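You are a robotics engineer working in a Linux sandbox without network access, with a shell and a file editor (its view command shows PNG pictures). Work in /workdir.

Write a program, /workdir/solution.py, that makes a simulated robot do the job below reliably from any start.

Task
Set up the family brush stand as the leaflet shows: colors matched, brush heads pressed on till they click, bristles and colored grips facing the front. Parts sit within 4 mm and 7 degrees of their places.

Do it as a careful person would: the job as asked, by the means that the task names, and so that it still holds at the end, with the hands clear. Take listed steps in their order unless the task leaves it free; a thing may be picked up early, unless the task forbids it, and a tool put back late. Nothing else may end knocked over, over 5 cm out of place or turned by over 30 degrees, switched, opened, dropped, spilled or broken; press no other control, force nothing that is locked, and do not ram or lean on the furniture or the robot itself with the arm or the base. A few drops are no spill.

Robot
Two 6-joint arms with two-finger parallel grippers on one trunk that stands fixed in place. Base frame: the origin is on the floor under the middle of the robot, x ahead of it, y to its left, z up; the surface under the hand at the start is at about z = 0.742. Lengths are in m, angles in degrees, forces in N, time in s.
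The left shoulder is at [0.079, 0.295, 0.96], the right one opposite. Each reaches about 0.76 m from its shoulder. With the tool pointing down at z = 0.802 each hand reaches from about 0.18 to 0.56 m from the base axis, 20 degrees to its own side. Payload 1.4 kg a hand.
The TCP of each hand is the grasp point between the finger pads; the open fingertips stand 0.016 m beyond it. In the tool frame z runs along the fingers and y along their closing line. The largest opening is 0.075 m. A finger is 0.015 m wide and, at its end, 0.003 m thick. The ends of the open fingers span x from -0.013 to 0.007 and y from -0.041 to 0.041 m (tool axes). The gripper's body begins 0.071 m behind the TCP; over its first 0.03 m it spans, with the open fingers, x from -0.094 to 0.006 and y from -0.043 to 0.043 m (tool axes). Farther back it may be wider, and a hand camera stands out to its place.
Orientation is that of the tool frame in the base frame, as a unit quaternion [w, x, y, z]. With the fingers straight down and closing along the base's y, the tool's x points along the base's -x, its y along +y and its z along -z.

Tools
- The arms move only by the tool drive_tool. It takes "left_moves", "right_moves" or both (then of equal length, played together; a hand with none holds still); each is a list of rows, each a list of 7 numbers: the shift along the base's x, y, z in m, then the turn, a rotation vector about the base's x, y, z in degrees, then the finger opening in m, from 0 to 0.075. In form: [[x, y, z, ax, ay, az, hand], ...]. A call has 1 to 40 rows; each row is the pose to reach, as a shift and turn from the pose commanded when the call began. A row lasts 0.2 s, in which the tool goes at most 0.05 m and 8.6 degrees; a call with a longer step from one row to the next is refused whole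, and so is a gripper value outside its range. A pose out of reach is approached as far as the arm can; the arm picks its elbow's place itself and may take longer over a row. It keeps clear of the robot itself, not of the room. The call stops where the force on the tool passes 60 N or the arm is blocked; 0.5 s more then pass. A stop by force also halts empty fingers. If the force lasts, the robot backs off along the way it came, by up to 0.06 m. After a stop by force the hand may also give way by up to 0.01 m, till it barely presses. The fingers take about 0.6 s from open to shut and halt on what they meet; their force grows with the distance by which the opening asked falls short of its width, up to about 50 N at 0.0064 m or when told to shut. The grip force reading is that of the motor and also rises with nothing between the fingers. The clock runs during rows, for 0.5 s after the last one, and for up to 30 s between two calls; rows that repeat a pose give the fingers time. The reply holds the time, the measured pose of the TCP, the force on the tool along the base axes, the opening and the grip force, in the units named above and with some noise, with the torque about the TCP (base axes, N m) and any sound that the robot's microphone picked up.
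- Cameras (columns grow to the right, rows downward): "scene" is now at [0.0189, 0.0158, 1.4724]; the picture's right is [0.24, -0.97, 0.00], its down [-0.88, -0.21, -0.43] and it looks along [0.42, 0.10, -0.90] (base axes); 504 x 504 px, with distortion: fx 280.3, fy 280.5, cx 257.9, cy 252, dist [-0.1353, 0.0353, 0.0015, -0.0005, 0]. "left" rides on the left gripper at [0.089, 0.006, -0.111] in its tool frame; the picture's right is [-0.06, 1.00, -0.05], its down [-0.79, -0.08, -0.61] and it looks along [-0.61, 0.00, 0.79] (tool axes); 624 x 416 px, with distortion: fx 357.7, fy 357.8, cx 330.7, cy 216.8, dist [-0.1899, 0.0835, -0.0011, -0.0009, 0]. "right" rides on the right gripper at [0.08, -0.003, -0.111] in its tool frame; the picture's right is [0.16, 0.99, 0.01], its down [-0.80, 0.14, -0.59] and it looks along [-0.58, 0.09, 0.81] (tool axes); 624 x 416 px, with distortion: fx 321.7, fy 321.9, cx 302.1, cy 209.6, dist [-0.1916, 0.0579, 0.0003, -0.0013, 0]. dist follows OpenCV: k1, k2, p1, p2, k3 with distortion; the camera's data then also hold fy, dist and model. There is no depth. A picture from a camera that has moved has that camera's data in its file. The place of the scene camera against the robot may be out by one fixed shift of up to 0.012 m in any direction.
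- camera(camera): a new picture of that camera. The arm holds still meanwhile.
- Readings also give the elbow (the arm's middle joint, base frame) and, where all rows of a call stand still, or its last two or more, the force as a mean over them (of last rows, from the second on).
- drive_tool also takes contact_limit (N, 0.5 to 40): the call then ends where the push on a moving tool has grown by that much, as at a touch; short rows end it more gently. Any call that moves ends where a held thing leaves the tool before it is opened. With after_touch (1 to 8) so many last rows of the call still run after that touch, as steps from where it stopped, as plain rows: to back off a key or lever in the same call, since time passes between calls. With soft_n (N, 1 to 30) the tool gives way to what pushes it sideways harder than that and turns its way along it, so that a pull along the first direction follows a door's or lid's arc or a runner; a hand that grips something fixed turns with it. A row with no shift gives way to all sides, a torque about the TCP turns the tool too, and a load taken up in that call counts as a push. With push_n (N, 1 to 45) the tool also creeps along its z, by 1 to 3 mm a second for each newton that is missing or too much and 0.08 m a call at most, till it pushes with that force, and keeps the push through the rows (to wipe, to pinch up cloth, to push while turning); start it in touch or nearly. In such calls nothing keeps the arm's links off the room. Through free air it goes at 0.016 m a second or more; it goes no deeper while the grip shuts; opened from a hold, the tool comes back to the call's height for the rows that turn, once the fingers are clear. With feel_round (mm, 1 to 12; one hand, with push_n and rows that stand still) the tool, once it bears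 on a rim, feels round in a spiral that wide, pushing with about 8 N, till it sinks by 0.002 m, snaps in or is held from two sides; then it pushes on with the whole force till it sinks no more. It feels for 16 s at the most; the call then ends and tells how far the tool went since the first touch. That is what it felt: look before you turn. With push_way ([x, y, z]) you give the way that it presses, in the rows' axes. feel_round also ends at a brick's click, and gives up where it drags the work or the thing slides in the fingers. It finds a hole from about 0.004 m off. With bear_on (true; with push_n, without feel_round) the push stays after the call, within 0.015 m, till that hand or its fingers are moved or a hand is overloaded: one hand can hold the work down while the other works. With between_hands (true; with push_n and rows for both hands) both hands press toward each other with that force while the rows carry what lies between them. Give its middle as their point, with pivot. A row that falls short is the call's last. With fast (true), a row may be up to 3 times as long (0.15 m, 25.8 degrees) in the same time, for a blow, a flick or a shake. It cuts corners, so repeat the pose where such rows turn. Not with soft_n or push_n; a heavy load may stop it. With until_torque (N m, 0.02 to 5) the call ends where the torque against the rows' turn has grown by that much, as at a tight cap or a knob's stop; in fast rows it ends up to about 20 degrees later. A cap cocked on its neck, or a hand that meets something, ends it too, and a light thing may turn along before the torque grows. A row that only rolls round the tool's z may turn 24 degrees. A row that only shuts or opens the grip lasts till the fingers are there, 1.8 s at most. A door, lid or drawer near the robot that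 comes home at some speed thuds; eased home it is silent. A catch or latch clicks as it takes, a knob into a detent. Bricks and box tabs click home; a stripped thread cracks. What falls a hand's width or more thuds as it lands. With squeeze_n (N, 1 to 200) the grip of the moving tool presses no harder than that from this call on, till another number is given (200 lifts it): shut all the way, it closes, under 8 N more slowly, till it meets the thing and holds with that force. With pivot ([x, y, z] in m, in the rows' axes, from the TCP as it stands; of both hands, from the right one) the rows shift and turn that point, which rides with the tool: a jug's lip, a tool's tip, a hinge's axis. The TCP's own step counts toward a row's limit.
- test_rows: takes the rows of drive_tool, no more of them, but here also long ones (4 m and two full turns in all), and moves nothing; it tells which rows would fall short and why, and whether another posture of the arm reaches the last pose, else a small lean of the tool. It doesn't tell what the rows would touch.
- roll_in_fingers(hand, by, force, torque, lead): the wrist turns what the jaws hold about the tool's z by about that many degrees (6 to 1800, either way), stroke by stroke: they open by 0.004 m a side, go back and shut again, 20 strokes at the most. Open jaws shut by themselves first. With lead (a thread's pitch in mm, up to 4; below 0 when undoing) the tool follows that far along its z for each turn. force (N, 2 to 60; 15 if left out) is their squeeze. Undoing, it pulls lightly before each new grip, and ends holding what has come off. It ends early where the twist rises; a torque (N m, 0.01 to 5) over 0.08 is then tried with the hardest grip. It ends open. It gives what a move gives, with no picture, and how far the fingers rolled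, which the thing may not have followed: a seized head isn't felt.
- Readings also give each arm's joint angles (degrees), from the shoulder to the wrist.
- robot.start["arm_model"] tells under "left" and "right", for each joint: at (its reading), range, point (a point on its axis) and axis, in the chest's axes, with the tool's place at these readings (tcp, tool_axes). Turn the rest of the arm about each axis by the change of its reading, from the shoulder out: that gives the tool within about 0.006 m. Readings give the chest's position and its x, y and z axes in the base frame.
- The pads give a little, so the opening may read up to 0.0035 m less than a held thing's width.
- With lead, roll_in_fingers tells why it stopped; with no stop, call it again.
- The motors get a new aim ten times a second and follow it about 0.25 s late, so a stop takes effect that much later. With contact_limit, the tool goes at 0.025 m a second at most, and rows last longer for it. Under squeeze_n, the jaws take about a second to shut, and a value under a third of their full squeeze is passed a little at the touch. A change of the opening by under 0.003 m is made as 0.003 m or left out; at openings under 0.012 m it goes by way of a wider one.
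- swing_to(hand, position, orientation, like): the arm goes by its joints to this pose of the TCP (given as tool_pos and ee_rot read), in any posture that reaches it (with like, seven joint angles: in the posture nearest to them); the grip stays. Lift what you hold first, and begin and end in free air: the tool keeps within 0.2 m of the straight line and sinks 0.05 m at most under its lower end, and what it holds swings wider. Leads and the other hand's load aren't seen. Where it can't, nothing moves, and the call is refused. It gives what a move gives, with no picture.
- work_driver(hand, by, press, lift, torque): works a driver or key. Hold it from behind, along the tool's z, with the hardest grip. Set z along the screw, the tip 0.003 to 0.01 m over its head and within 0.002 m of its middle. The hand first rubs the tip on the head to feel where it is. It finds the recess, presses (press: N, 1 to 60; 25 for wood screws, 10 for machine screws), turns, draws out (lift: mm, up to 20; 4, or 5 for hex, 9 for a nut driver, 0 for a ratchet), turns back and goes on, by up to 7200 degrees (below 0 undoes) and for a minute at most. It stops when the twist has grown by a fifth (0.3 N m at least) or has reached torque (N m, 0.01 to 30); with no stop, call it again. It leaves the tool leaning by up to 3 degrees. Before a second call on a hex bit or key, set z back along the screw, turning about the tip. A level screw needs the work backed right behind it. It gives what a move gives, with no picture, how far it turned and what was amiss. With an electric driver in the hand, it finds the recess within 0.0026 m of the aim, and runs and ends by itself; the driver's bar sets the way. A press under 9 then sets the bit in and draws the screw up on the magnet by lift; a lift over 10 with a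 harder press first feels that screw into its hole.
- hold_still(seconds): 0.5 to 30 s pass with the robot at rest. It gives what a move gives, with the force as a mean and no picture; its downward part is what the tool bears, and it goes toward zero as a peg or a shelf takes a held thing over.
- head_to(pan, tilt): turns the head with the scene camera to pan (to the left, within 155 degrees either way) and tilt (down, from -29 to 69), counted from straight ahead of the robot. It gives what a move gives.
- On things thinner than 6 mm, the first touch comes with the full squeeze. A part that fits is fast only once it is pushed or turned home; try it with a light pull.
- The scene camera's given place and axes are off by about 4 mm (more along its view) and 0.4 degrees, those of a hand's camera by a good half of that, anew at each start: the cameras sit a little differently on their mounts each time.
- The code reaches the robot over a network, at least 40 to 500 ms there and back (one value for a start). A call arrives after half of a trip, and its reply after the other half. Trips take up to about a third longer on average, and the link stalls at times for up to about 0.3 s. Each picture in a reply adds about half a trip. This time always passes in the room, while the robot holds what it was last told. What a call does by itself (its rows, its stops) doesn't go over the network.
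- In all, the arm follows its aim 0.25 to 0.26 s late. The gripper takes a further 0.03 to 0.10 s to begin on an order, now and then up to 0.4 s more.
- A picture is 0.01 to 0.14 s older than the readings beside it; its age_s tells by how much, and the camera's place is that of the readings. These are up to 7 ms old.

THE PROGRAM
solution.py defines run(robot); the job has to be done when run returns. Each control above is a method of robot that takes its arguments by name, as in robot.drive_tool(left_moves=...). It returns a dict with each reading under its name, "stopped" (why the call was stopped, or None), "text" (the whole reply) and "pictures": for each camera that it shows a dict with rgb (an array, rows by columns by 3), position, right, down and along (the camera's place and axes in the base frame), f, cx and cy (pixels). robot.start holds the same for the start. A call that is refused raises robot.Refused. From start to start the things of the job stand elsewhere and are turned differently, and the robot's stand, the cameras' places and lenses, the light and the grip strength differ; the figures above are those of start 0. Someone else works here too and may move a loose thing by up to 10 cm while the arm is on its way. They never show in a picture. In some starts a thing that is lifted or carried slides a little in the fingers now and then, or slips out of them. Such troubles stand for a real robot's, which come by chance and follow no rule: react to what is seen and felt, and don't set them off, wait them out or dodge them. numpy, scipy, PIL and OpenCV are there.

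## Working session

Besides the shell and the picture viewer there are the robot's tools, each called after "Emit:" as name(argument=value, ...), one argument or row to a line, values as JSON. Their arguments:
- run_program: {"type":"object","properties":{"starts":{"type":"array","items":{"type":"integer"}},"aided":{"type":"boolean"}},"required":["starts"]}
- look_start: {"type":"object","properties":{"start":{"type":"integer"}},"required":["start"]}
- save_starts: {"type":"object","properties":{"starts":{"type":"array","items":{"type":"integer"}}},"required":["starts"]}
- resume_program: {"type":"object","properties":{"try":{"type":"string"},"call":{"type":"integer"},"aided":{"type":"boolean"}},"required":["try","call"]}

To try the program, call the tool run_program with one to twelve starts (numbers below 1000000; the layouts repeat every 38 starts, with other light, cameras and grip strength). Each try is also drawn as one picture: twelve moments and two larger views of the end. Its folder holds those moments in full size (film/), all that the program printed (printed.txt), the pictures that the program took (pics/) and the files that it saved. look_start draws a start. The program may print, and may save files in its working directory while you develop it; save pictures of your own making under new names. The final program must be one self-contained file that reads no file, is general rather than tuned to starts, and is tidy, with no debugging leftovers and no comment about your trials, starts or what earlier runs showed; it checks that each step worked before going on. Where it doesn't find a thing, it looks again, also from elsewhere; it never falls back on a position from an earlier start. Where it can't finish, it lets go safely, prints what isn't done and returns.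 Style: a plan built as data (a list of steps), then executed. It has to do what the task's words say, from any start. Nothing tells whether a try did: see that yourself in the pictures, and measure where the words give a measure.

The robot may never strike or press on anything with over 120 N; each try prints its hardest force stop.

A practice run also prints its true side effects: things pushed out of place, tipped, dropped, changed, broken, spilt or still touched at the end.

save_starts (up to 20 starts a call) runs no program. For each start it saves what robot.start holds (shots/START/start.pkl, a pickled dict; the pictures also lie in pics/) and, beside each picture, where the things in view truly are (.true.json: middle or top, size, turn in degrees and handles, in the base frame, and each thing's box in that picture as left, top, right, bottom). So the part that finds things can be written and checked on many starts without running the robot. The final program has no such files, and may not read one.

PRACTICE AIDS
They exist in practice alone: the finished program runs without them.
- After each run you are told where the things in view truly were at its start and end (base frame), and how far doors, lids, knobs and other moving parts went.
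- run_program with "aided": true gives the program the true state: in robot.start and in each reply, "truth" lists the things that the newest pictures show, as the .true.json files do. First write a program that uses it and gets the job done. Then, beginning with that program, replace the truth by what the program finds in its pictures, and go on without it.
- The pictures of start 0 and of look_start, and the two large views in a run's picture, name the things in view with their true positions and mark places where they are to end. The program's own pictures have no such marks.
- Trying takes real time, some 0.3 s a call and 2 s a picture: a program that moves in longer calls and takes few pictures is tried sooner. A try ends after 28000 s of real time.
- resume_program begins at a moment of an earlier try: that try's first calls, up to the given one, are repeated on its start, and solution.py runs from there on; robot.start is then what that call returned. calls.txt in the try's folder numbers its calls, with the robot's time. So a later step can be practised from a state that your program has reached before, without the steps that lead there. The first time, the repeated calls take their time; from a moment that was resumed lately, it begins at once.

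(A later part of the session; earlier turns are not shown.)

```bash
cd /workdir; cp -r src src_v10; wc -l src/*; du -sh runs; df -h . | tail -1; cat src/p9_skills.py
```

```text
   210 src/p1_geometry.py
   126 src/p2_shapes.py
    84 src/p3_parts.py
   204 src/p4_pictures.py
   241 src/p5_filter.py
   212 src/p6_arm.py
   385 src/p7_world.py
   365 src/p8_planning.py
   592 src/p9_skills.py
    31 src/pa_plan.py
  2450 total
13G	runs
/dev/vda        252G   15G   67G  19% /


# ---------------------------------------------------------------- looking

HEAD_VIEWS = [(3, 58), (20, 55), (-15, 55), (3, 45), (3, 68)]
# Distance, azimuth (against the line from the shoulder) and pitch of the views for a search.
SEARCH_VIEWS = [(370, 0, 10), (360, 35, 20), (360, -35, 20), (290, 15, 0), (290, -60, 20), (290, 60, 20)]


class Scout:
    """Moves the hands about and finds things with the cameras."""

    def __init__(self, robot):
        self.robot, self.world = robot, World(robot)
        self.arms, self.picture = list(self.world.arms.values()), None
        self.parked = set()

    def look(self, arm):
        self.picture = self.world.shoot(arm.camera)
        return self.world.study(self.picture)

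    def go(self, arm, tool, opening):
        """Takes a hand to a pose. Its fingers change their gap at the end of the way that has room for it."""
        goal, gaps = arm.trace([tool])[0], np.linspace(arm.gap, opening, 5)[:, None]
        room_here, room_there = clearance(self.world, np.array([arm.pose(), tool]), hand_balls(arm), gaps).min(0)
        if opening != arm.opening and room_here > min(room_there, 15):
            arm.grip(opening)
        arm.follow(route(self.world, arm, goal), 110 if arm.held else 170)
        if opening != arm.opening:
            arm.grip(opening)
        if arm.adrift:
            arm.resume()

    def park(self, arm):
        if arm not in self.parked:
            side = SIDES[arm.side]
            self.go(arm, shift(285, 440 * side, 1025) @ aim(28 * side, 25), arm.opening)
            self.parked.add(arm)

    def clear_hands(self):
        for arm in self.arms:
            self.park(arm)

    def travel(self, arm, tool, opening=None):
        self.park(arm.other)
        self.parked.discard(arm)
        self.go(arm, tool, arm.opening if opening is None else opening)

    def view(self, arm, target, distance, swing, pitch):
        """Looks at a place with one hand's camera. Returns the matches, or None if there is no such view."""
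        azimuth = heading(target - shoulder(arm.side)) + swing + RANDOM.uniform(-8, 8)
        tool = viewpoint(self.world, arm, target, distance, azimuth, pitch)[1]
        if tool is not None:
            with suppress(Trouble):
                self.travel(arm, tool, 75)
                return self.look(arm)
        return None

    def inspect(self, thing, azimuth=None, pitch=25, distance=190):
        """Looks at a thing from close by, with the hand that has the better view. Tells whether it is there."""
        target, options = thing.middle(), []
        for arm in self.arms:
            way = heading(target - shoulder(arm.side)) + RANDOM.uniform(-40, 40) if azimuth is None else azimuth
            shortfall, tool = viewpoint(self.world, arm, target, distance + thing.radius, way, pitch)
            options.append((shortfall + (arm in self.parked), arm, tool))
        _, arm, tool = min(options, key=lambda option: option[0])
        if tool is None:
            raise Trouble(f'there is no view of the {thing.name}')
        self.travel(arm, tool, 75)
        match = self.look(arm).get(thing)
        return bool(match and match.good)

    def overlook(self, things):
        """Looks for large things with the scene camera."""
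        self.clear_hands()
        for pan, dip in HEAD_VIEWS:
            self.robot.head_to(pan=pan, tilt=dip)
            picture = self.world.shoot(self.world.overview)
            self.world.study(picture)
            for thing in things:
                if not thing.known:
                    self.world.find(picture, thing, np.array([700 if thing.kind == 'leaflet' else 440, 70]),
                                    480 if thing.kind == 'tray' else 280)
            if all(thing.known for thing in things):
                return

    def spot(self, things, centre, radius):
        """Looks for the things in the last picture, and drops finds that it does not bear out."""
        for thing in things:
            if thing.known and not thing.holder and thing.missed >= np.clip(thing.seen, 1, 2):
                thing.known = False
            if not thing.known:
                self.world.find(self.picture, thing, centre, radius)

    def search(self, things, centre, radius, views=SEARCH_VIEWS):
        """Looks at a place from several sides, till each of the missing things has been seen there a few times."""
        centre, missing = np.r_[centre[:2], self.world.table() + 10], [thing for thing in things if not thing.known]
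        arm = min(self.arms, key=lambda arm: norm(centre - shoulder(arm.side)))
        for view in views:
            if all(thing.known and thing.seen > 2 for thing in missing):
                break
            if self.view(arm, centre, *view) is not None:
                self.spot(missing, centre, radius)
        for thing in missing:
            if thing.known and thing.seen < 2:
                thing.known = self.recognise(thing)

    def search_everywhere(self, things):
        for centre in zip(*grid([340, 530], [30, -200, 260, -420, 480])):
            self.search(things, np.array(centre), 200, SEARCH_VIEWS[1:4])
        for thing in things:
            if not thing.known:
                raise Trouble(f'the {thing.name} is nowhere to be seen')

    def survey(self):
        """Finds all the things of the job."""
        world = self.world
        for kind in ('leaflet', 'stand', 'tray', 'tray', 'cup', 'floss', 'saucer', 'head', 'head', 'head'):
            world.add(kind)
        for colour in COLOURS:
            world.add('handle', colour)
            world.add('ring', colour)
        self.overlook(world.named('leaflet', 'stand', 'tray'))
        stand = world.named('stand')[0]
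        for arm, kinds in zip(self.arms, (('cup', 'floss', 'handle'), ('saucer', 'ring', 'head'))):
            if stand.known:
                self.view(arm, stand.place(), 370, 20, 25)
            trays = [tray for tray in world.named('tray') if tray.known]
            for tray in sorted(trays, key=lambda tray: -SIDES[arm.side] * tray.place()[1]):
                self.search(world.named(*kinds), tray.place(), 220)
        self.search_everywhere([thing for thing in world.things if thing.kind not in SCENERY])
        for tray in trays:
            world.furnish(tray, min(world.named('handle', 'head'), key=lambda t: norm(t.place() - tray.place())).kind)

    def recognise(self, thing):
        """Tells whether the thing is at or near the place where it should be."""
        in_place = [(25, 190, 0), (-10, 170, 0), (10, 210, 0)][:3 if thing.seated() else 1]
        for pitch, distance, leeway in in_place + [(25, 240, 3), (25, 170, 5)]:
            thing.loosen([leeway] * 6 if thing.radius < 50 else [leeway, leeway, 0, 0, 0, leeway / 2])
            if self.inspect(thing, pitch=pitch, distance=distance):
                thing.missed = 0
                return True
        return False

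    def verify(self, thing):
        """Looks whether a thing and what bears it are still there. What is not, counts as lost."""
        if thing.seated():
            self.verify(thing.holder)
        for tray in self.world.named('tray'):
            if tray.known and norm(tray.place() - thing.place()) < tray.radius + 20:
                tray.loosen([10, 10, 0, 0, 0, 3])
        if thing.located() and not self.recognise(thing):
            thing.pass_to(None)
            thing.known = False

    def relocate(self):
        """Finds the things again that are no longer where they were seen."""
        for thing in self.world.things:
            if thing.located() and thing.missed > 2 and thing.kind not in SCENERY:
                self.verify(thing)
        for thing in self.world.things:
            if not thing.known and thing.kind not in SCENERY:
                self.search([thing], thing.place(), MOVED_BY + thing.height)
                if not thing.known and thing.kind == 'stand':
                    self.overlook([thing])
                if not thing.known and thing.kind == 'ring':
                    self.look_on_handle(thing)
                self.search_everywhere([thing])

    def look_on_handle(self, ring):
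        """Looks whether a ring sits on its handle, wherever it was thought to be."""
        handle = self.world.named(f'{ring.colour} handle')[0]
        if handle.located() and self.inspect(handle):
            self.world.suppose(self.picture, ring, handle, shift(z=SHOULDER))

    def read_turn(self, thing):
        """Looks at a handle's grip or a head's bristles till it is clear which way they face."""
        raised = thing.place()[2] > self.world.table() + SHOULDER
        pitch, distance, wanted = (35, 180, 1) if thing.kind == 'handle' else (-20 if raised else 10, 150, 2)
        thing.readings = 0
        for count, swing in enumerate((25, -25, 60, -60, 0, 100, -100)):
            self.inspect(thing, yaw(thing.pose()) + 90 + swing, pitch, distance)
            if thing.kind == 'head' and not thing.seated() and not (count and thing.readings):
                self.world.read_bristles(self.picture, thing)
            if thing.missed > 1 and not thing.seated():
                thing.known = False
                raise Trouble(f'the {thing.name} is not where it was')
            if thing.readings >= wanted and thing.doubt() < 1.5:
                return


# ---------------------------------------------------------------- handling

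FIT_LENGTH = 14         # a head has to be pressed over the last part of its way
EDGE_TO_FLAT = 0.55     # and is at least this much wider across its edges than across its sides
PRESS_FORCES = (17, 24, 31, 38, 45, 52)
TURN_SLACK, TURN_LIMIT = 3.5, 7
# Where to try to put a thing in, along and across the line of sight.
TRIALS = [(0, 0), (0, 0), (2, 0), (-2, 0), (0, 2), (0, -2), (4, 0), (-4, 0)]


class Seat:
    """A place for a thing, given against the thing that bears it, or a spot to stand it on."""

    def __init__(self, bearer, offset):
        self.bearer, self.offset = bearer, offset

    def pose(self):
        if not self.bearer:
            return self.offset
        to_front = turn(2, -yaw(self.bearer.local()) if self.bearer.seated() else 0)
        return self.bearer.pose() @ to_front @ self.offset

    def height(self, thing):
        return thing.place()[2] - self.pose()[2, 3]

    def holds(self, thing):
        off = inverse(self.pose()) @ thing.pose()
        return norm(off[:2, 3]) < 3 and abs(off[2, 3]) < 2.6 and tilt(off) < 4

    def guides(self, thing):
        off = inverse(self.pose()) @ thing.pose()
        return norm(off[:2, 3]) < 6 and -10 < off[2, 3] < 0.75 * HOLDS[thing.kind].depth and tilt(off) < 15

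    def keeps(self, thing):
        """Whether the thing is far enough in to stay there if it is let go."""
        return self.guides(thing) and (thing.kind != 'head' or self.height(thing) < FIT_LENGTH - 3)

    def turn_left(self, thing):
        """The turn that would make the thing face the front."""
        return wrap(yaw(self.pose()) - yaw(thing.pose()), SYMMETRY[thing.kind]) if thing.kind in SYMMETRY else 0


class Worker(Scout):
    """Picks things up and puts them in their places."""

    def __init__(self, robot):
        super().__init__(robot)
        self.seats, self.turns_left = {}, {}
        self.goal, self.attempt, self.last_grasp, self.taken_from = None, None, None, None

    def confirm(self, arm, thing, frame):
        """Checks that the thing and its neighbours are still where they were when the grasp was planned."""
        doubt, matches = thing.doubt(), self.look(arm)
        for other, match in matches.items():
            loose = other is not thing and not other.holder and other.kind not in SCENERY
            if loose and not match.good and match.quality < 0.25 and match.count > 60 and match.share > 0.5:
                other.missed += 3
                arm.rise(LIFT)
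                raise Trouble(f'the {other.name} is not where it was')
        match, change = matches.get(thing), difference(thing.pose(), frame)
        if match and match.share > 0.3 and not match.good and match.quality < 0.5 or norm(change[:3]) > 12:
            thing.missed += 3
            raise Trouble(f'the {thing.name} is not where it was')
        if norm(change[3:]) > 15 or thing.doubt() > doubt + 5:
            raise Trouble(f'the {thing.name} may have turned')

    def reach(self, thing, grasp):
        """Brings the fingers to the thing, going by the pictures."""
        arm, frame = grasp.arm, thing.pose()
        self.attempt = frame @ grasp.tool
        self.travel(arm, self.attempt @ shift(z=-grasp.back), grasp.opening)
        for back in (0.4 * grasp.back, 2):
            self.confirm(arm, thing, frame)
            self.last_grasp, self.taken_from = grasp, thing.pose()
            arm.glide(thing.pose() @ grasp.tool @ shift(z=-back), 30)
        self.look(arm)
        arm.settle(thing.pose() @ grasp.tool, [1.3, 1.3, 1.2, 3, 3, 4], tries=6)
        if norm(difference(thing.pose() @ grasp.tool, arm.pose()) / [5, 5, 4.5, 10, 10, 15]) > 1:
            raise Trouble(f'the fingers do not get to the {thing.name}')

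    def grasp(self, thing, grasp):
        arm = grasp.arm
        self.reach(thing, grasp)
        arm.grip(0, HOLDS[thing.kind].squeeze)
        if abs(arm.gap - grasp.width) > 4.5:
            thing.missed += 3
            raise Trouble(f'the fingers missed the {thing.name}')
        spin = 2.5 if thing.kind == 'handle' else 1
        thing.loosen([0.8, 0.8, 0.4, 1.2, 1.2, spin] if upright(thing.pose()) else [2, 2, 1, 3, 3, 3])
        self.taken_from = thing.pose()
        thing.pass_to(arm)
        self.centre_in_fingers(thing)
        self.look(arm)

    def centre_in_fingers(self, thing):
        """Tells the filter that the thing's axis lies midway between the pads. Bristles push a head's top aside."""
        state, local = self.world.state, thing.local()
        state.loosen(thing.slots, [0, 2, 0, 0, 0, 0])
        level = (PADS - local[:3, 3]) @ local[:3, 2]
        arms = np.outer([level - 15, level + 15], local[:3, 2])
        rows = state.pick(thing.slots, np.array([lever(arm)[1] for arm in arms]))
        lean = np.clip(1.5 * local[1, 1], -1, 1) * (thing.kind == 'head' and local[2, 2] < 0)
        state.tell(rows, np.array([-0.8, 0.8]) * lean - local[1, 3] - arms[:, 1], [0.3, 0.3])

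    def still_held(self):
        return self.last_grasp.arm.gap > 0.6 * self.last_grasp.width

    def watch(self, thing):
        """Checks that the thing is still in the fingers and looks how it sits there."""
        if not self.still_held():
            raise Trouble(f'the {thing.name} has slipped out of the fingers')
        return self.look(thing.holder)

    def lift(self, thing):
        """Lifts the held thing. If it sat on a handle or a tray's rim and that comes up too, it is put back."""
        self.bring(thing, shift(z=LIFT) @ thing.pose())
        for other, match in self.watch(thing).items():
            origin = carry(inverse(other.pose()), self.taken_from[:3, 3])[:2]
            on_rim = other.kind == 'tray' and abs(max(np.abs(origin) - other.bodies[-1].high[:2])) < 5
            if match.quality < 0.4 and (on_rim or other.kind == 'handle' and other.seated() and norm(origin) < 6):
                self.bring(thing, self.taken_from)
                self.release()
                raise (Stuck if on_rim else Trouble)(f'the {thing.name} is stuck on the {other.name}')

    def release(self):
        grasp, self.last_grasp = self.last_grasp, None
        arm, thing = grasp.arm, grasp.arm.held
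        arm.relax()
        if thing:
            thing.pass_to(None)
            thing.loosen([1, 1, 1.5, 1.5, 1.5, 3])
        arm.grip(grasp.opening)
        arm.back_off(grasp.back)
        match = self.look(arm).get(thing)
        if thing and not (match and match.good):
            thing.missed += 3

    def bring(self, thing, frame, speed=30, force=0.0):
        if norm(difference(frame, thing.pose())[3:]) > 30:
            raise Trouble(f'the {thing.name} has swung in the fingers')
        thing.holder.glide(frame @ inverse(thing.local()), speed, force)

    def line_up(self, thing, seat, offset, tolerance):
        """Holds the thing at an offset from its seat, going by the pictures."""
        limits = [tolerance, tolerance, 1.6, 2.5, 2.5, 1.6 if thing.kind in SYMMETRY else 6]
        for _ in range(3):
            self.watch(thing)
            goal = pose(offset) @ seat.pose()
            if norm(difference(goal, thing.pose()) / limits) < 1.2:
                break
            thing.holder.settle(goal, limits, thing.local(), 8)

    def sink(self, thing, seat, height, leeway, forces):
        """Lowers the thing straight down to a height over its seat, and tells whether it got there."""
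        for force in forces:
            self.bring(thing, shift(z=height - seat.height(thing)) @ thing.pose() if height else seat.pose(), 12, force)
            if seat.height(thing) < height + leeway + 1:
                self.watch(thing)
            if seat.height(thing) < height + leeway:
                return True
        return False

    def hover(self, thing, lowest):
        """Carries the held thing to that pose, or higher if the arm gets there."""
        arm, tools = thing.holder, shift(z=np.array([18, 9, 0])) @ lowest @ inverse(thing.local())
        self.travel(arm, tools[np.minimum(joint_margin(arm.solve(tools)), 3).argmax()])
        self.watch(thing)

    def insert(self, thing, seat):
        """Brings the held thing into its seat; a head only as far as it goes without pressing."""
        arm, depth = thing.holder, HOLDS[thing.kind].depth
        place = seat.bearer.place()
        self.hover(thing, shift(z=depth + HOVER) @ seat.pose())
        along, start = unit((thing.place() - arm.camera.pose()[:3, 3]) * [1, 1, 0]), depth
        for count, (ahead, aside) in enumerate(TRIALS):
            offset = ahead * along + aside * np.cross(UP, along) + (start + 3) * UP
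            self.bring(thing, pose(offset) @ seat.pose())
            self.line_up(thing, seat, offset, 0.6)
            if seat.bearer.missed > 1 or norm(seat.bearer.place() - place) > 15:
                seat.bearer.missed += 3
                raise Trouble(f'the {seat.bearer.name} is not where it was')
            entered = depth < 8 or start < depth - 8 or self.sink(thing, seat, depth - 8, 4, (0.3, 3))
            if entered and HOLDS[thing.kind].play > 1:
                self.line_up(thing, seat, 0.5 * UP, 0.7)
                if seat.height(thing) < 1.8:
                    return
            if entered and (thing.kind == 'head' or self.sink(thing, seat, 0, 2.8, (2, 5)) or count > 1):
                return
            start = seat.height(thing) if entered else depth
        raise Trouble(f'the {thing.name} does not go in')

    def press(self, head, seat):
        """Presses a head onto its shaft, harder each time, till it clicks."""
        arm, clicks = head.holder, head.holder.clicks
        arm.grip(0, 200)
        for peak in PRESS_FORCES:
            forces = np.r_[np.arange(3, peak, 3), peak, peak, np.arange(peak - 5, 1, -5), 1, 0, 0]
            heights = np.interp(np.maximum.accumulate(forces), [3, 14], [FIT_LENGTH - 2, 1.5])
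            heights = np.minimum(heights, max(seat.height(head), 0))
            with suppress(Trouble):     # the arm stalls when the head is home
                arm.bear(shift(z=heights) @ seat.pose() @ inverse(head.local()), forces)
            self.watch(head)
            if arm.clicks > clicks:
                return
            if not seat.guides(head):
                break
        if abs(seat.height(head)) > 1:
            raise Trouble('the head does not click')

    def stand_on(self, thing, spot):
        """Stands the held thing on a free spot."""
        seat = Seat(None, spot)
        self.travel(thing.holder, shift(z=LIFT) @ spot @ inverse(thing.local()))
        self.watch(thing)
        self.bring(thing, shift(z=5) @ spot)
        self.touch_down(thing, seat)

    def touch_down(self, thing, seat):
        self.line_up(thing, seat, 2.5 * UP, 1.2)
        self.sink(thing, seat, -0.5, 2.5, (0.7, 2))
        self.release()
        self.world.rest(thing)

    def twist(self, thing, angle):
        """Turns a thing where it stands, as far toward angle as one grasp allows."""
        grasp, amount = plan_stroke(self.world, thing, angle)
        bearer, start = thing.holder, pose(thing.local()[:3, 3]) @ turn(2, yaw(thing.local()))
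        self.grasp(thing, grasp)
        angles = np.linspace(0, amount, int(abs(amount) / 4) + 2)
        for part in np.array_split(angles, int(abs(amount) / 45) + 1):
            tools = shift(z=2.5) @ Seat(bearer, start).pose() @ turn(2, part) @ inverse(thing.local())
            grasp.arm.follow(grasp.arm.line(tools[0]) + grasp.arm.trace(tools[1:]), 60)
            if part[-1] != amount:
                self.watch(thing)
        self.touch_down(thing, Seat(bearer, start @ turn(2, amount)))

    def draw_out(self, ring):
        """Hooks a ring that lies in a tight place with the shut fingertips, and draws it into the open."""
        hook, way = plan_draw(self.world, ring)
        if hook:
            self.reach(ring, hook)
            ring.base = pose(way) @ ring.base
            hook.arm.glide(ring.pose() @ hook.tool, 15, 0.5)
            ring.loosen([5, 5, 0.5, 1, 1, 0])
            self.release()
            if not self.inspect(ring):
                ring.missed += 3
                raise Trouble(f'the {ring.name} has not followed the fingers')

    def advance(self, thing, seat):
        """Does one thing that brings a part nearer to sitting in its seat."""
        self.world.rest(thing)
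        if not upright(thing.pose()):
            if self.inspect(thing) and thing.kind == 'head':
                self.world.read_bristles(self.picture, thing)
        elif thing.kind == 'head':
            self.read_turn(thing)
        elif thing.kind == 'ring' and not seat.guides(thing):
            self.draw_out(thing)
        grasp, ending, spot = plan_carry(self.world, thing, seat.pose())
        on_shaft = thing.kind == 'head' and seat.guides(thing)
        if on_shaft and abs(seat.turn_left(thing)) > 10:
            return self.twist(thing, seat.turn_left(thing))
        if on_shaft:
            grasp = plan_stroke(self.world, thing, 1)[0]
        elif thing.kind == 'head' and spot is None and abs(yaw(ending)) > 1:
            return self.twist(thing, -yaw(ending))
        self.grasp(thing, grasp)
        gap = grasp.arm.gap
        if not on_shaft:
            self.lift(thing)
            if spot is not None:
                return self.stand_on(thing, spot @ ending)
            self.insert(thing, Seat(seat.bearer, seat.offset @ ending))
        if thing.kind == 'head':
            if gap - grasp.arm.gap > EDGE_TO_FLAT:
                raise Trouble('the head has rolled in the fingers')
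            self.press(thing, seat)
        seat.bearer.loosen([0.4, 0.4, 0, 0, 0, 1 if seat.bearer.seated() else 0.1])
        self.release()
        if thing.kind == 'head':
            self.fasten(thing, seat)

    def fasten(self, thing, seat):
        """Tells the filter that the thing stands upright in its seat and moves with what bears it."""
        state, play = self.world.state, HOLDS[thing.kind].play
        thing.pass_to(seat.bearer)
        thing.loosen([0.3, 0.3, 0.7, 0.5, 0.5, 0])
        errors = difference(seat.offset @ turn(2, yaw(thing.local())), thing.local())
        state.tell(state.pick(thing.slots[:5]), errors[:5], [play, play, 0.2, 0.12, 0.12])
        self.seats[thing] = seat

    def work_on(self, thing, seat):
        """Does what the part needs next, and tells whether it is finished."""
        if not thing.seated():
            for look in [self.inspect] + [self.look_on_handle] * (thing.kind == 'ring'):
                if not seat.holds(thing) and norm(thing.place() - seat.pose()[:3, 3]) < 15:
                    look(thing)
            if not seat.holds(thing) or thing.kind == 'head' and thing not in self.seats:
                self.advance(thing, seat)
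                return False
            self.fasten(thing, seat)
        return thing.kind != 'handle' or self.turn_to_front(thing)

    def turn_to_front(self, handle):
        """Tells whether a handle, and its head if it has one, face the front. If not, it turns them."""
        parts = [handle] + [head for head in self.world.named('head') if head.holder is handle]
        if abs(self.seats[handle].turn_left(handle)) < 20 + 2 * handle.doubt():
            for part in parts:
                self.read_turn(part)
        turns = [self.seats[part].turn_left(part) for part in parts]
        if abs(np.mean(turns)) < max(TURN_SLACK - np.ptp(turns) / 4, 0.6):
            self.turns_left[handle] = np.abs(turns).max()
            return True
        self.twist(handle, np.mean(turns))
        return False

    def unseat_shifted(self):
        """Takes the parts that are seen to lean or to have left their seats off the list of fitted ones."""
        for thing, seat in self.seats.items():
            if thing.seated() and thing.kind != 'head' and not seat.holds(thing):
                thing.pass_to(None)
                thing.loosen([1, 1, 1, 2, 2, 2])

    def fit(self, thing, seat):
        """Gets one part into its seat, facing the front. Parts that have left their seats are put back first."""
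        part, mishaps = thing, 0
        for _ in range(30):
            self.attempt = None
            try:
                self.recover()
                self.relocate()
                self.unseat_shifted()
                part, self.goal = next((job for job in self.seats.items() if not job[0].seated()), (thing, seat))
                if self.work_on(part, self.goal) and part is thing:
                    return
            except Trouble as trouble:
                mishaps += 1
                if self.attempt is not None and (self.last_grasp or mishaps > 1):
                    part.failures.append(self.attempt)
                if mishaps > 8 or isinstance(trouble, Stuck):
                    raise
        raise Trouble(f'the {part.name} does not sit right')

    def assemble(self, *parts):
        """Fits parts that are given as (name, name of the bearer, place on the bearer); the farthest comes first."""
        jobs = [(name, Seat(self.world.named(bearer)[0], shift(*place))) for name, bearer, place in parts]
        for name, seat in sorted(jobs, key=lambda job: -job[1].pose()[0, 3]):
            spare = [thing for thing in self.world.named(name) if thing not in self.seats]
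            self.fit(min(spare, key=lambda thing: norm(thing.place() - seat.pose()[:3, 3])), seat)

    def check(self, *kinds):
        """Looks at the fitted parts of those kinds once more, and puts right what has shifted."""
        for thing in self.world.named(*kinds):
            if not self.recognise(thing):
                thing.missed += 3
            self.fit(thing, self.seats[thing])

    def judge_heads(self):
        for handle, angle in self.turns_left.items():
            if angle > TURN_LIMIT:
                raise Trouble(f'the bristles on the {handle.name} are out of line with its grip')
        if sum(arm.clicks for arm in self.arms) < len(self.world.named('head')):
            raise Trouble('a head has gone down without a click')

    def put_aside(self, thing):
        """Stands the held thing on the nearest free spot that its hand can reach, or puts it back."""
        arm, world, grasp = thing.holder, self.world, self.last_grasp
        for place in sorted(free_spots(world, thing), key=lambda place: norm(place - thing.place())):
            spots = pose(place) @ turn(2, np.arange(0, 360, 10))
            tools = spots @ inverse(thing.local())
            margin = np.min([joint_margin(arm.solve(shift(z=up) @ tools)) for up in (0, LIFT)], 0)
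            merit = np.minimum(margin, arm_clearance(world, arm, shift(z=8) @ tools, hand_balls(arm), grasp.opening))
            if merit.max() > 3:
                self.stand_on(thing, spots[(merit + 0.01 * margin).argmax()])
                return
        self.stand_on(thing, self.taken_from)

    def recover(self):
        """Gets the hand empty and free after something has gone wrong."""
        if not self.last_grasp:
            return
        thing, seat, lost = self.last_grasp.arm.held, self.goal, not self.still_held()
        if thing and not lost and not seat.keeps(thing) and norm(thing.place() - self.taken_from[:3, 3]) > 6:
            thing.holder.rise(LIFT)
            return self.put_aside(thing)
        self.release()
        if thing and lost and norm(thing.place()[:2] - seat.pose()[:2, 3]) < 12:
            height, lean = (FIT_LENGTH, 16) if thing.kind == 'head' else (0, 2)
            thing.put(pose(seat.pose()[:3, 3] + height * UP) @ turn(2, yaw(thing.pose())), [3, 3, 5, lean, lean, 10])
            thing.missed = 3
        elif thing and lost:
            thing.known = False

    def give_up(self):
        """Lets go safely and takes the hands away."""
        for action in (self.recover, self.clear_hands):
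            try:
                action()
            except (Trouble, self.robot.Refused) as trouble:
                print(f'The hands may not be clear, because {trouble}.')
```

```bash
cd /workdir; cat src/pa_plan.py; cat src/p6_arm.py; cat tmp/dev.py
```

```text
# ---------------------------------------------------------------- the job

PLAN = [
    ('find the stand and the parts', 'survey', []),
    ('floss into its slot', 'assemble', [('floss', 'stand', (SLOT, 0, DECK))]),
    ('saucer into its circle', 'assemble', [('saucer', 'stand', (CIRCLE, 0, DECK))]),
    ('cup onto the saucer', 'assemble', [('cup', 'saucer', (0, 0, SAUCER_FLOOR))]),
    ('handles into their sockets, grips to the front', 'assemble',
     [(f'{colour} handle', 'stand', (SOCKETS[colour], 0, DECK)) for colour in COLOURS]),
    ('rings onto their handles', 'assemble',
     [(f'{colour} ring', f'{colour} handle', (0, 0, SHOULDER)) for colour in COLOURS]),
    ('grips still to the front', 'check', ['handle']),
    ('heads pressed on, bristles to the front', 'assemble',
     [('head', f'{colour} handle', (0, 0, COLLAR)) for colour in COLOURS]),
    ('everything still in place', 'check', ['handle', 'head', 'ring', 'floss', 'saucer', 'cup']),
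    ('each head has clicked, in line with its grip', 'judge_heads', []),
    ('hands clear', 'clear_hands', []),
]


def run(robot):
    worker = Worker(robot)
    for number, (_, action, arguments) in enumerate(PLAN):
        try:
            getattr(worker, action)(*arguments)
        except (Trouble, robot.Refused) as trouble:
            print(f'Stopped because {trouble}. Not done:', '; '.join(step[0] for step in PLAN[number:]))
            worker.give_up()
            return

# ---------------------------------------------------------------- the arms

STIFFNESS = np.array([80, 80, 80, 10, 10, 10]) * RAD
DRAG = np.array([0.33, 0.33, 0.32, 0.72, 0.7, 0.58])
LOAD_DRAG = np.array([0, 0.105, 0.125, 0.2, 0, 0])
PULSE_START = np.array([0.35, 0.9, 0.55, 0.45, 0.3, 0.25])
PULSE_GAIN = np.array([0.6, 0.75, 0.6, 0.5, 0.45, 0.42])
PULSE_SCATTER = np.array([0.08, 0.25, 0.2, 0.1, 0.1, 0.1])
SLACK = np.array([0.08, 0.1, 0.12, 0.2, 0.15, 0.15, 0.5, 0.5, 0.5])
SUBSETS = [np.array([k >> j & 1 for j in range(6)], bool) for k in range(1, 64)]


def drag(torques):
    """How far friction holds each joint back under these loads."""
    return DRAG + LOAD_DRAG * np.abs(torques)


class Arm:
    """Moves one arm, with its joints' friction and its calibration taken into account."""

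    def __init__(self, robot, state, side):
        self.robot, self.state, self.side = robot, state, side
        self.errors = state.add([1, 1.5, 1.5, 3, 1.5, 1.5] + [0, 0.06, 0.15, 0.4, 0.6, 0] + [0.03] * 6 + [0.3] * 6,
                                [0] * 12 + [-0.11, -0.055, -0.01, -0.02, -0.04, -0.04] + [0] * 6).reshape(4, 6)
        self.footing = state.add([9, 3, 6, 0.3, 0.6, 0], [0, 0, 0, 0, -0.9, 0])
        self.slack = state.add(SLACK)
        self.q, self.held, self.other, self.clicks, self.adrift = None, None, None, 0, False
        self.bias, self.pulses = np.array([0, -0.2, -0.2, 0, 0, 0]), np.array([PULSE_START, PULSE_START])
        self.listen(robot.start)
        self.command, self.opening = self.q.copy(), min(self.gap, 75)
        self.camera = Camera(state, side, robot.start['pictures'][side], self)

    def listen(self, reply):
        """Takes in the readings of a reply."""
        told = pose(np.array(reply[self.side + '_tool_pos']) * 1000, from_quaternion(reply[self.side + '_ee_rot']))
        reckoned = links(self.side, np.delete(reply[self.side + '_joint angles'], 2))[-1]
        self.note(nudge(told, difference(reckoned, told) * [0, 0, 0, 0.5, 0.5, 0.5]))
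        self.gap = reply[self.side + '_finger_gap'] * 1000
        self.reply = reply

    def note(self, read):
        q = joint_angles(self.side, read)
        if self.q is not None:
            self.state.fade(self.slack, SLACK, np.exp(-norm(q - self.q) / 30))
        self.read, self.q = read, q
        self.torques = gravity_torques(self.side, links(self.side, q))

    def causes(self, q, torques, lead=0.0):
        """What the joints' errors are proportional to: one, load, play and angle."""
        play, angles = np.tanh(2.2 * lead / drag(torques)), (q - [30, 20, 90, 50, 90, 0]) / 60
        return np.stack(np.broadcast_arrays(1, torques, play, angles), -2)

    def bend(self, causes):
        return (self.state.x[self.errors] * causes).sum(-2) + self.state.x[self.slack[:6]]

    def floor(self):
        """The shift and tilt of the whole arm."""
        twist = self.state.x[self.footing] + np.r_[self.state.x[self.slack[6:]], 0, 0, 0]
        return nudge(pose(shoulder(self.side)), twist) @ pose(-shoulder(self.side))

    def present_causes(self):
        return self.causes(self.q, self.torques, self.command - self.bias - self.q)

    def pose(self):
        """Where the tool truly is."""
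        return self.floor() @ links(self.side, self.q + self.bend(self.present_causes()))[-1]

    def twists(self, point):
        return joint_twists(self.side, links(self.side, self.q + self.bend(self.present_causes())),
                            carry(inverse(self.floor()), point))

    def rows(self):
        place, pick = self.pose()[:3, 3], self.state.pick
        twists = self.twists(place)
        return (pick(self.errors.ravel(), np.hstack([twists * cause for cause in self.present_causes()]))
                + pick(self.footing, lever(place - shoulder(self.side)))
                + pick(self.slack, np.c_[twists, np.eye(6)[:, :3]]))

    def bend_at(self, q):
        return self.bend(self.causes(np.asarray(q), gravity_torques(self.side, links(self.side, q))))

    def poses(self, q):
        """Where the tool would truly be at these joint readings."""
        return self.floor() @ links(self.side, q + self.bend_at(q))[-1]

    def solve(self, tool):
        """The joint readings at which the tool truly has this pose."""
        q = joint_angles(self.side, inverse(self.floor()) @ tool)
        return q - self.bend_at(q)

    def send(self, commands, **options):
        """Plays a list of joint commands, one row each."""
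        path = [self.command]
        for q in commands:
            path += divide(self.side, path[-1], np.clip(q, LOWEST - [0, 0, 8, 0, 0, 0], HIGHEST), 42, 7.5)
        for first in range(1, len(path), 40):
            start, chunk = links(self.side, self.command)[-1], path[first:first + 40]
            rows = [[*map(float, difference(tool, start) * [1e-3, 1e-3, 1e-3, 1, 1, 1]), self.opening / 1000]
                    for tool in links(self.side, chunk)[-1]]
            self.listen(self.robot.drive_tool(**{self.side + '_moves': rows}, **options))
            self.command = chunk[-1]
            self.clicks += sum(line.startswith('heard') and ('snap' in line or 'click' in line)
                               for line in self.reply['text'].splitlines())
            stop = self.reply['stopped']
            if stop:
                self.other.command = self.other.q.copy()
            if stop or 'out of reach' in self.reply['text']:
                self.resume()
                raise Trouble(f'the {self.side} arm ' + (f'was {stop}' if stop else 'fell short'))

    def resume(self):
        """Sets the commanded pose to where the arm is. If that is refused, it is tried again in free air."""
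        self.command, self.adrift = self.q.copy(), False
        try:
            self.listen(self.robot.swing_to(hand=self.side, position=[float(x) for x in self.read[:3, 3] / 1000],
                                            orientation=to_quaternion(self.read),
                                            like=self.reply[self.side + '_joint angles']))
        except self.robot.Refused:
            self.adrift = True

    def follow(self, path, speed=100.0, push=np.zeros(6)):
        """Goes through the joint angles of path. Each command leads its joint by what friction holds it back."""
        steps = [self.q]
        for q in path:
            steps += divide(self.side, steps[-1], q, 0.2 * speed, 0.04 * speed)
        steps, index = np.array(steps), np.arange(len(steps))
        ahead = steps.take(index + 2, 0, mode='clip') - steps.take(index - 6, 0, mode='clip')
        leads = drag(gravity_torques(self.side, links(self.side, steps))) * np.clip(ahead / 0.25, -1, 1)
        commands = steps + self.bias + leads + np.outer(np.linspace(0, 1, len(steps)), push)
        self.send([*commands, commands[-1], commands[-1]])
        clear = np.abs(ahead[-1]) > 1
        if not push.any():
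            self.bias += 0.15 * clear * np.clip(steps[-1] - self.q, -0.6, 0.6)

    def trace(self, tools):
        """Joint angles for a row of poses, all of which have to be within reach."""
        path = self.solve(np.array(tools))
        if joint_margin(path).min() < -2:
            raise Trouble('the place is out of reach')
        return list(path)

    def line(self, tool):
        """Joint angles along the straight way to a pose."""
        start = self.pose()
        twist = difference(tool, start)
        count = int(max(norm(twist[:3]) / 15, norm(twist[3:]) / 4)) + 1
        return self.trace([nudge(start, twist * k / count) for k in range(1, count + 1)])

    def glide(self, tool, speed=40.0, force=0.0):
        """Goes straight to a pose and presses down there with force (N)."""
        self.follow(self.line(tool), speed, self.pressing(force))

    def pressing(self, force):
        return -force * self.twists(self.pose()[:3, 3])[2] / RAD / 1000 / STIFFNESS

    def bear(self, tools, forces):
        """Goes through the poses, pressing down at each with its force (N)."""
        self.send([self.solve(tool) + self.bias + self.pressing(force) for tool, force in zip(tools, forces)])

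    def rise(self, height):
        self.slide(shift(z=np.linspace(0, height, 5)[1:]) @ self.pose())

    def back_off(self, distance):
        self.slide(self.pose() @ shift(z=-np.linspace(0, distance, 8)[1:]))

    def slide(self, tools):
        """Goes through the poses as closely as the joints allow."""
        self.follow(np.clip(self.solve(tools), LOWEST, HIGHEST), 40)

    def relax(self):
        self.send([self.q + self.bias])

    def settle(self, goal, tolerances, point=np.eye(4), tries=10):
        """Brings a frame that rides on the tool to goal, with short pulses that break the joints' friction."""
        weights, self.pulses = 1 / np.asarray(tolerances, float), (self.pulses + PULSE_START) / 2
        for _ in range(tries):
            frame = self.pose() @ point
            error = difference(goal, frame) * weights
            if norm(error) < 1:
                return True
            self.pulse(self.best_step(self.twists(frame[:3, 3]) * weights[:, None], error))
        return norm(difference(goal, self.pose() @ point) * weights) < 1

    @staticmethod
    def best_step(twists, error):
        """The step of the joints that is likely to leave the least error. Coarse joints stay out if they can."""
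        best, least = None, np.inf
        for chosen in SUBSETS:
            effects, step = (twists[:, chosen] ** 2).sum(0), np.zeros(6)
            step[chosen] = np.linalg.solve(twists[:, chosen].T @ twists[:, chosen] + np.diag(0.01 * effects),
                                           twists[:, chosen].T @ error)
            cost = norm(twists @ step - error) ** 2 + effects @ (0.5 * PULSE_SCATTER ** 2 + 0.01 * step ** 2)[chosen]
            if cost < least:
                best, least = step, cost
        return best

    def pulse(self, step):
        way, before = np.sign(step), self.q
        side, small = (way > 0).astype(int), np.abs(step) < 0.6
        rest = before + step + self.bias
        lead = rest + way * drag(self.torques)
        peak = lead + way * self.pulses[side, range(6)] + step / PULSE_GAIN - step
        self.send([np.where(small, rest, lead)] * (1 if small.all() else 2) + [np.where(small, peak, lead), rest])
        shortfall = np.clip(way * (before + step - self.q), -0.4, 0.4)
        self.pulses[side, range(6)] += 0.5 * small * shortfall / PULSE_GAIN
        self.pulses = np.clip(self.pulses, PULSE_START - 0.5, PULSE_START + 0.8)

    def grip(self, opening, squeeze=None):
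        self.opening = float(opening)
        self.send([self.command] * 2, **({'squeeze_n': squeeze} if squeeze else {}))


import sys, pickle, time, traceback
np.set_printoptions(precision=2, suppress=True, linewidth=220)
class Spy:
    def __init__(s, robot):
        s.r=robot; s.start=dict(robot.start); s.now=[]; s.t=0
        if len(s.start.get('pictures',{}))<3: s.start['pictures']=pickle.load(open('/workdir/shots/0/start.pkl','rb'))['pictures']
        s.Refused=robot.Refused; s.log=[('start',{},robot.start)]; s.keep(robot.start); s.last=None
    def keep(s,o):
        s.now=o.get('truth',[]); s.t=o.get('time_s',s.t)
    def __getattr__(s,name):
        def call(**kw):
            o=s.last=getattr(s.r,name)(**kw); s.log.append((name,kw,{**o,'pictures':list(o.get('pictures',()))})); s.keep(o)
            for l in o['text'].splitlines():
                if any(k in l.lower() for k in('sound','click','thud','heard','slip','microphone')): print('   ##',len(s.log)-1,l[:200])
            if o.get('stopped'): print('   ## stopped',len(s.log)-1,o['stopped'])
            return o
        return call
    def dump(s): pickle.dump(s.log,open('calls.pkl','wb'))
KIND={'stand':'stand','tray':'tray','handle':'handle','head':'head','ring':'ring','saucer':'saucer','cup':'cup','box':'floss'}
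def true_of(t,truth):
    c=[x for x in truth if 'size' in x and KIND.get(x['name'].split()[-1])==t.kind and (not t.colour or x['name'].startswith(t.colour))]
    return min(c,key=lambda x:norm(true_pose(x)[:3,3]-t.place())) if c and t.base is not None else None
def nearest(w,t,truth):
    x=true_of(t,truth)
    return np.r_[t.middle()-true_pose(x)[:3,3]-(x['foot_top_z'][1]-x['foot_top_z'][0])*500*UP,wrap(yaw(t.pose())-x['yaw'],SYMMETRY[t.kind]) if t.kind in SYMMETRY else 0] if x else None
def true_pose(t):
    k=KIND.get(t['name'].split()[-1]); T=pose(np.r_[t['centre'][:2],t['foot_top_z'][0]]*1000)@turn(2,t['yaw'])
    return T@shift(0,1.5) if k=='head' else T
def from_truth(w,truth,noise=3):
    for t in truth:
        k=KIND.get(t['name'].split()[-1])
        if not k or 'size' not in t: continue
        c=t['name'].split()[0]; th=w.add(k,c if c in COLOURS else None); T=true_pose(t); th.true=t
        lv=0.03 if k in('stand','tray') else 0.2
        th.put(T,[noise,noise,20,lv,lv,2])
        z0=[x for x in truth if 'stand' in x['name']][0]['foot_top_z'][0]
        w.state.x[w.table_slot]=z0*1000
        w.rest(th)
def overlay(w,pic,matches,name=None,S=2):
    im=cv2.resize(pic.rgb[...,::-1].astype(np.uint8),None,fx=S,fy=S,interpolation=cv2.INTER_CUBIC)
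    cs,_=cv2.findContours(cv2.resize(pic.blocked,None,fx=S,fy=S).astype(np.uint8),cv2.RETR_LIST,cv2.CHAIN_APPROX_SIMPLE); cv2.drawContours(im,cs,-1,(0,255,255),1)
    for t,m in matches.items():
        if hasattr(m,'outline'):
            for u in m.outline.lay(m.view)[0]: cv2.circle(im,tuple(int(k) for k in ((u+.5)*S-.5)*8),8,(255,0,255) if m.good else (0,0,255),-1,cv2.LINE_AA,3)
    if pic.camera.arm: im=im[::-1,::-1].copy()
    if name: cv2.putText(im,name,(5,25),0,0.8,(0,255,255),2); cv2.imwrite(name+'.jpg',im,[1,80])
    return im
def brief(ms): return ' '.join(f"{t.name.replace(' ','')}{'' if m.good else '!'}({m.count},{m.quality:.2f},{m.score:.2f},{m.surprise:.0f})" for t,m in ms.items())
def fmt(v): return '['+' '.join(f'{x:.1f}' for x in v)+']' if v is not None else '-'
Plain=Worker
class Debug(Plain):
    def __init__(s,robot):
        global K; K=s
        sys.stdout=open('out.txt','w',buffering=1); s.spy=Spy(robot); s.focus=[]; s.seat=None; s.seen={}; super().__init__(s.spy); w=s.world
        shoot,find,widely=w.shoot,w.find,w.rematch
        def shoot2(cam):
            snap=snapshot(w,s); p=shoot(cam); pickle.dump((snap,s.spy.last['pictures'][cam.name],cam.name,s.spy.now),open(f's{s.n():03d}.pkl','wb'))
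            for x in s.spy.now:
                if 'size' in x and x['name']!='brush head': s.seen[x['name']]=x
                elif 'size' in x: s.seen[tuple(np.round(np.array(x['centre'])*40))]=x
            return p
        def find2(p,t,*a,**k):
            m=find(p,t,*a,**k)
            if m: print('   found',s.n(),t.name,f'{m.merit:.2f}',fmt(t.place()),fmt(nearest(w,t,s.spy.now)))
            return m
        def widely2(p,t,m,*a):
            r=widely(p,t,m,*a)
            if r is not m and t.kind!='tray': print('    wide',t.name,f'{m.merit:.2f},{m.surprise:.0f}->{r.merit:.2f}',fmt(difference(r.view,r.start)))
            return r
        w.shoot,w.find,w.rematch=shoot2,find2,widely2
    def n(s): return len(s.spy.log)-1
    def look(s,arm):
        ms=super().look(arm); f=[t for t in s.focus if t.base is not None]
        print('   ',s.n(),arm.side[0],brief({t:m for t,m in ms.items() if t in f or not m.good and m.share>.5 and m.count>30 and t.kind!='tray'}),*[fmt(nearest(s.world,t,s.spy.now)) for t in f],s.rel())
        return ms
    def rel(s):
        if len(s.focus)<2: return ''
        t,b=s.focus; r='est'+fmt(difference(t.pose(),s.seat.pose())); x,y=true_of(t,s.spy.now),true_of(b,s.spy.now)
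        if x and y: r+=' true'+fmt(difference(true_pose(x),true_pose(y)@s.seat.offset)[[0,1,2,5]])+f" tilt {x['tilt']},{y['tilt']}"
        return r
    def survey(s):
        super().survey(); print('SURVEY',s.n(),*[f"{t.name.replace(' ','')}{t.seen}{fmt(nearest(s.world,t,list(s.seen.values())))}" for t in s.world.things])
    def grasp(s,t,g):
        s.focus=[t]; print(' grasp',s.n(),t.name,g.arm.side,'pitch',round(np.arccos(-g.tool[2,2])/RAD),'z',round(g.tool[2,3]),'q',fmt(g.arm.solve(t.pose()@g.tool)),f'doubt {t.doubt():.1f}'); super().grasp(t,g)
        print('   gap',round(g.arm.gap,1),'in hand',fmt(difference(inverse(t.local()),g.tool)))
    def insert(s,t,seat):
        s.focus=[t,seat.bearer]; s.seat=seat; print(' insert',s.n(),t.name,f'ending {yaw(seat.offset):.0f},{tilt(seat.offset):.0f}'); return super().insert(t,seat)
    def sink(s,t,seat,h,*a,**k):
        r=super().sink(t,seat,h,*a,**k)
        if not r: print('  BLOCKED',s.n(),t.name,f'{seat.height(t):.1f} for {h}')
        return r
    def reach(s,t,g):
        if not g.width: s.focus=[t]; print(' hook',s.n(),t.name,g.arm.side,round(np.arccos(-g.tool[2,2])/RAD))
        return super().reach(t,g)
    def twist(s,t,a): print(' twist',s.n(),t.name,round(a,1)); return super().twist(t,a)
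    def stand_on(s,t,p): print(' stand_on',s.n(),t.name,fmt(p[:3,3])); return super().stand_on(t,p)
    def inspect(s,t,*a,**k):
        s.focus=[t]; print('  inspect',t.name,f'doubt {t.doubt():.1f}'); return super().inspect(t,*a,**k)
    def work_on(s,t,seat):
        try: r=super().work_on(t,seat)
        except Trouble as e: print('TROUBLE',s.n(),e,[f.name for f in traceback.extract_tb(e.__traceback__)][1:]); raise
        if r: s.focus=[t,seat.bearer]; s.seat=seat; print('DONE',s.n(),f'{s.spy.t:.0f}s',t.name,s.rel()); s.focus=[]
        return r
Worker=Debug; plain_run=run
def run(robot):
    try:
        if 'SNAP' in globals():
            Worker(robot); load_into(K.world,pickle.load(open('/workdir/runs/'+SNAP+'.pkl','rb'))[0],K)
        globals().get('experiment',plain_run)(robot)
    except Exception: traceback.print_exc(file=sys.stdout); raise
    finally: K.spy.dump()

def plain(o): return {k:(v.copy() if isinstance(v,np.ndarray) else v) for k,v in vars(o).items() if isinstance(v,(np.ndarray,int,float,str,bool,np.number,np.bool_)) or v is None}
def snapshot(w,k=None):
    d=dict(state=plain(w.state),w=plain(w),ov=plain(w.overview),arms={s:(plain(a),plain(a.camera)) for s,a in w.arms.items()},things=[(plain(t),t.holder and (t.holder.side if isinstance(t.holder,Arm) else w.things.index(t.holder)),len(t.solids)) for t in w.things])
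    if k: d['seats']={w.things.index(t):(w.things.index(s.bearer),s.offset) for t,s in k.seats.items()}; d['parked']=[a.side for a in k.parked]; g=k.last_grasp; d['grasp']=g and (g.arm.side,g.tool,g.width,g.back,g.opening)
    return d
def load_into(w,d,k=None):
    for p,h,*n in d['things']:
        t=w.add(p['kind'],p['colour']); t.known=True; vars(t).update({k:v for k,v in p.items() if k not in('radius','height')})
        if t.kind=='tray' and n and n[0]>1: t.set_shape(fittings('handle' if n[0]==4 else 'head')+shape('tray',None))
    vars(w.state).update(d['state']); vars(w).update(d['w']); vars(w.overview).update(d['ov'])
    for s,(a,c) in d['arms'].items(): vars(w.arms[s]).update(a); vars(w.arms[s].camera).update(c)
    for t,(p,h,*_) in zip(w.things,d['things']):
        if h in w.arms: t.holder=w.arms[h]; t.holder.held=t
        elif h is not None: t.holder=w.things[h]
    if k:
        k.seats={w.things[t]:Seat(w.things[b],o) for t,(b,o) in d['seats'].items()}; k.parked={w.arms[s] for s in d['parked']}; g=d['grasp']; k.last_grasp=g and Grasp(w.arms[g[0]],*(*g[1:],g[2]+16)[:4])
```

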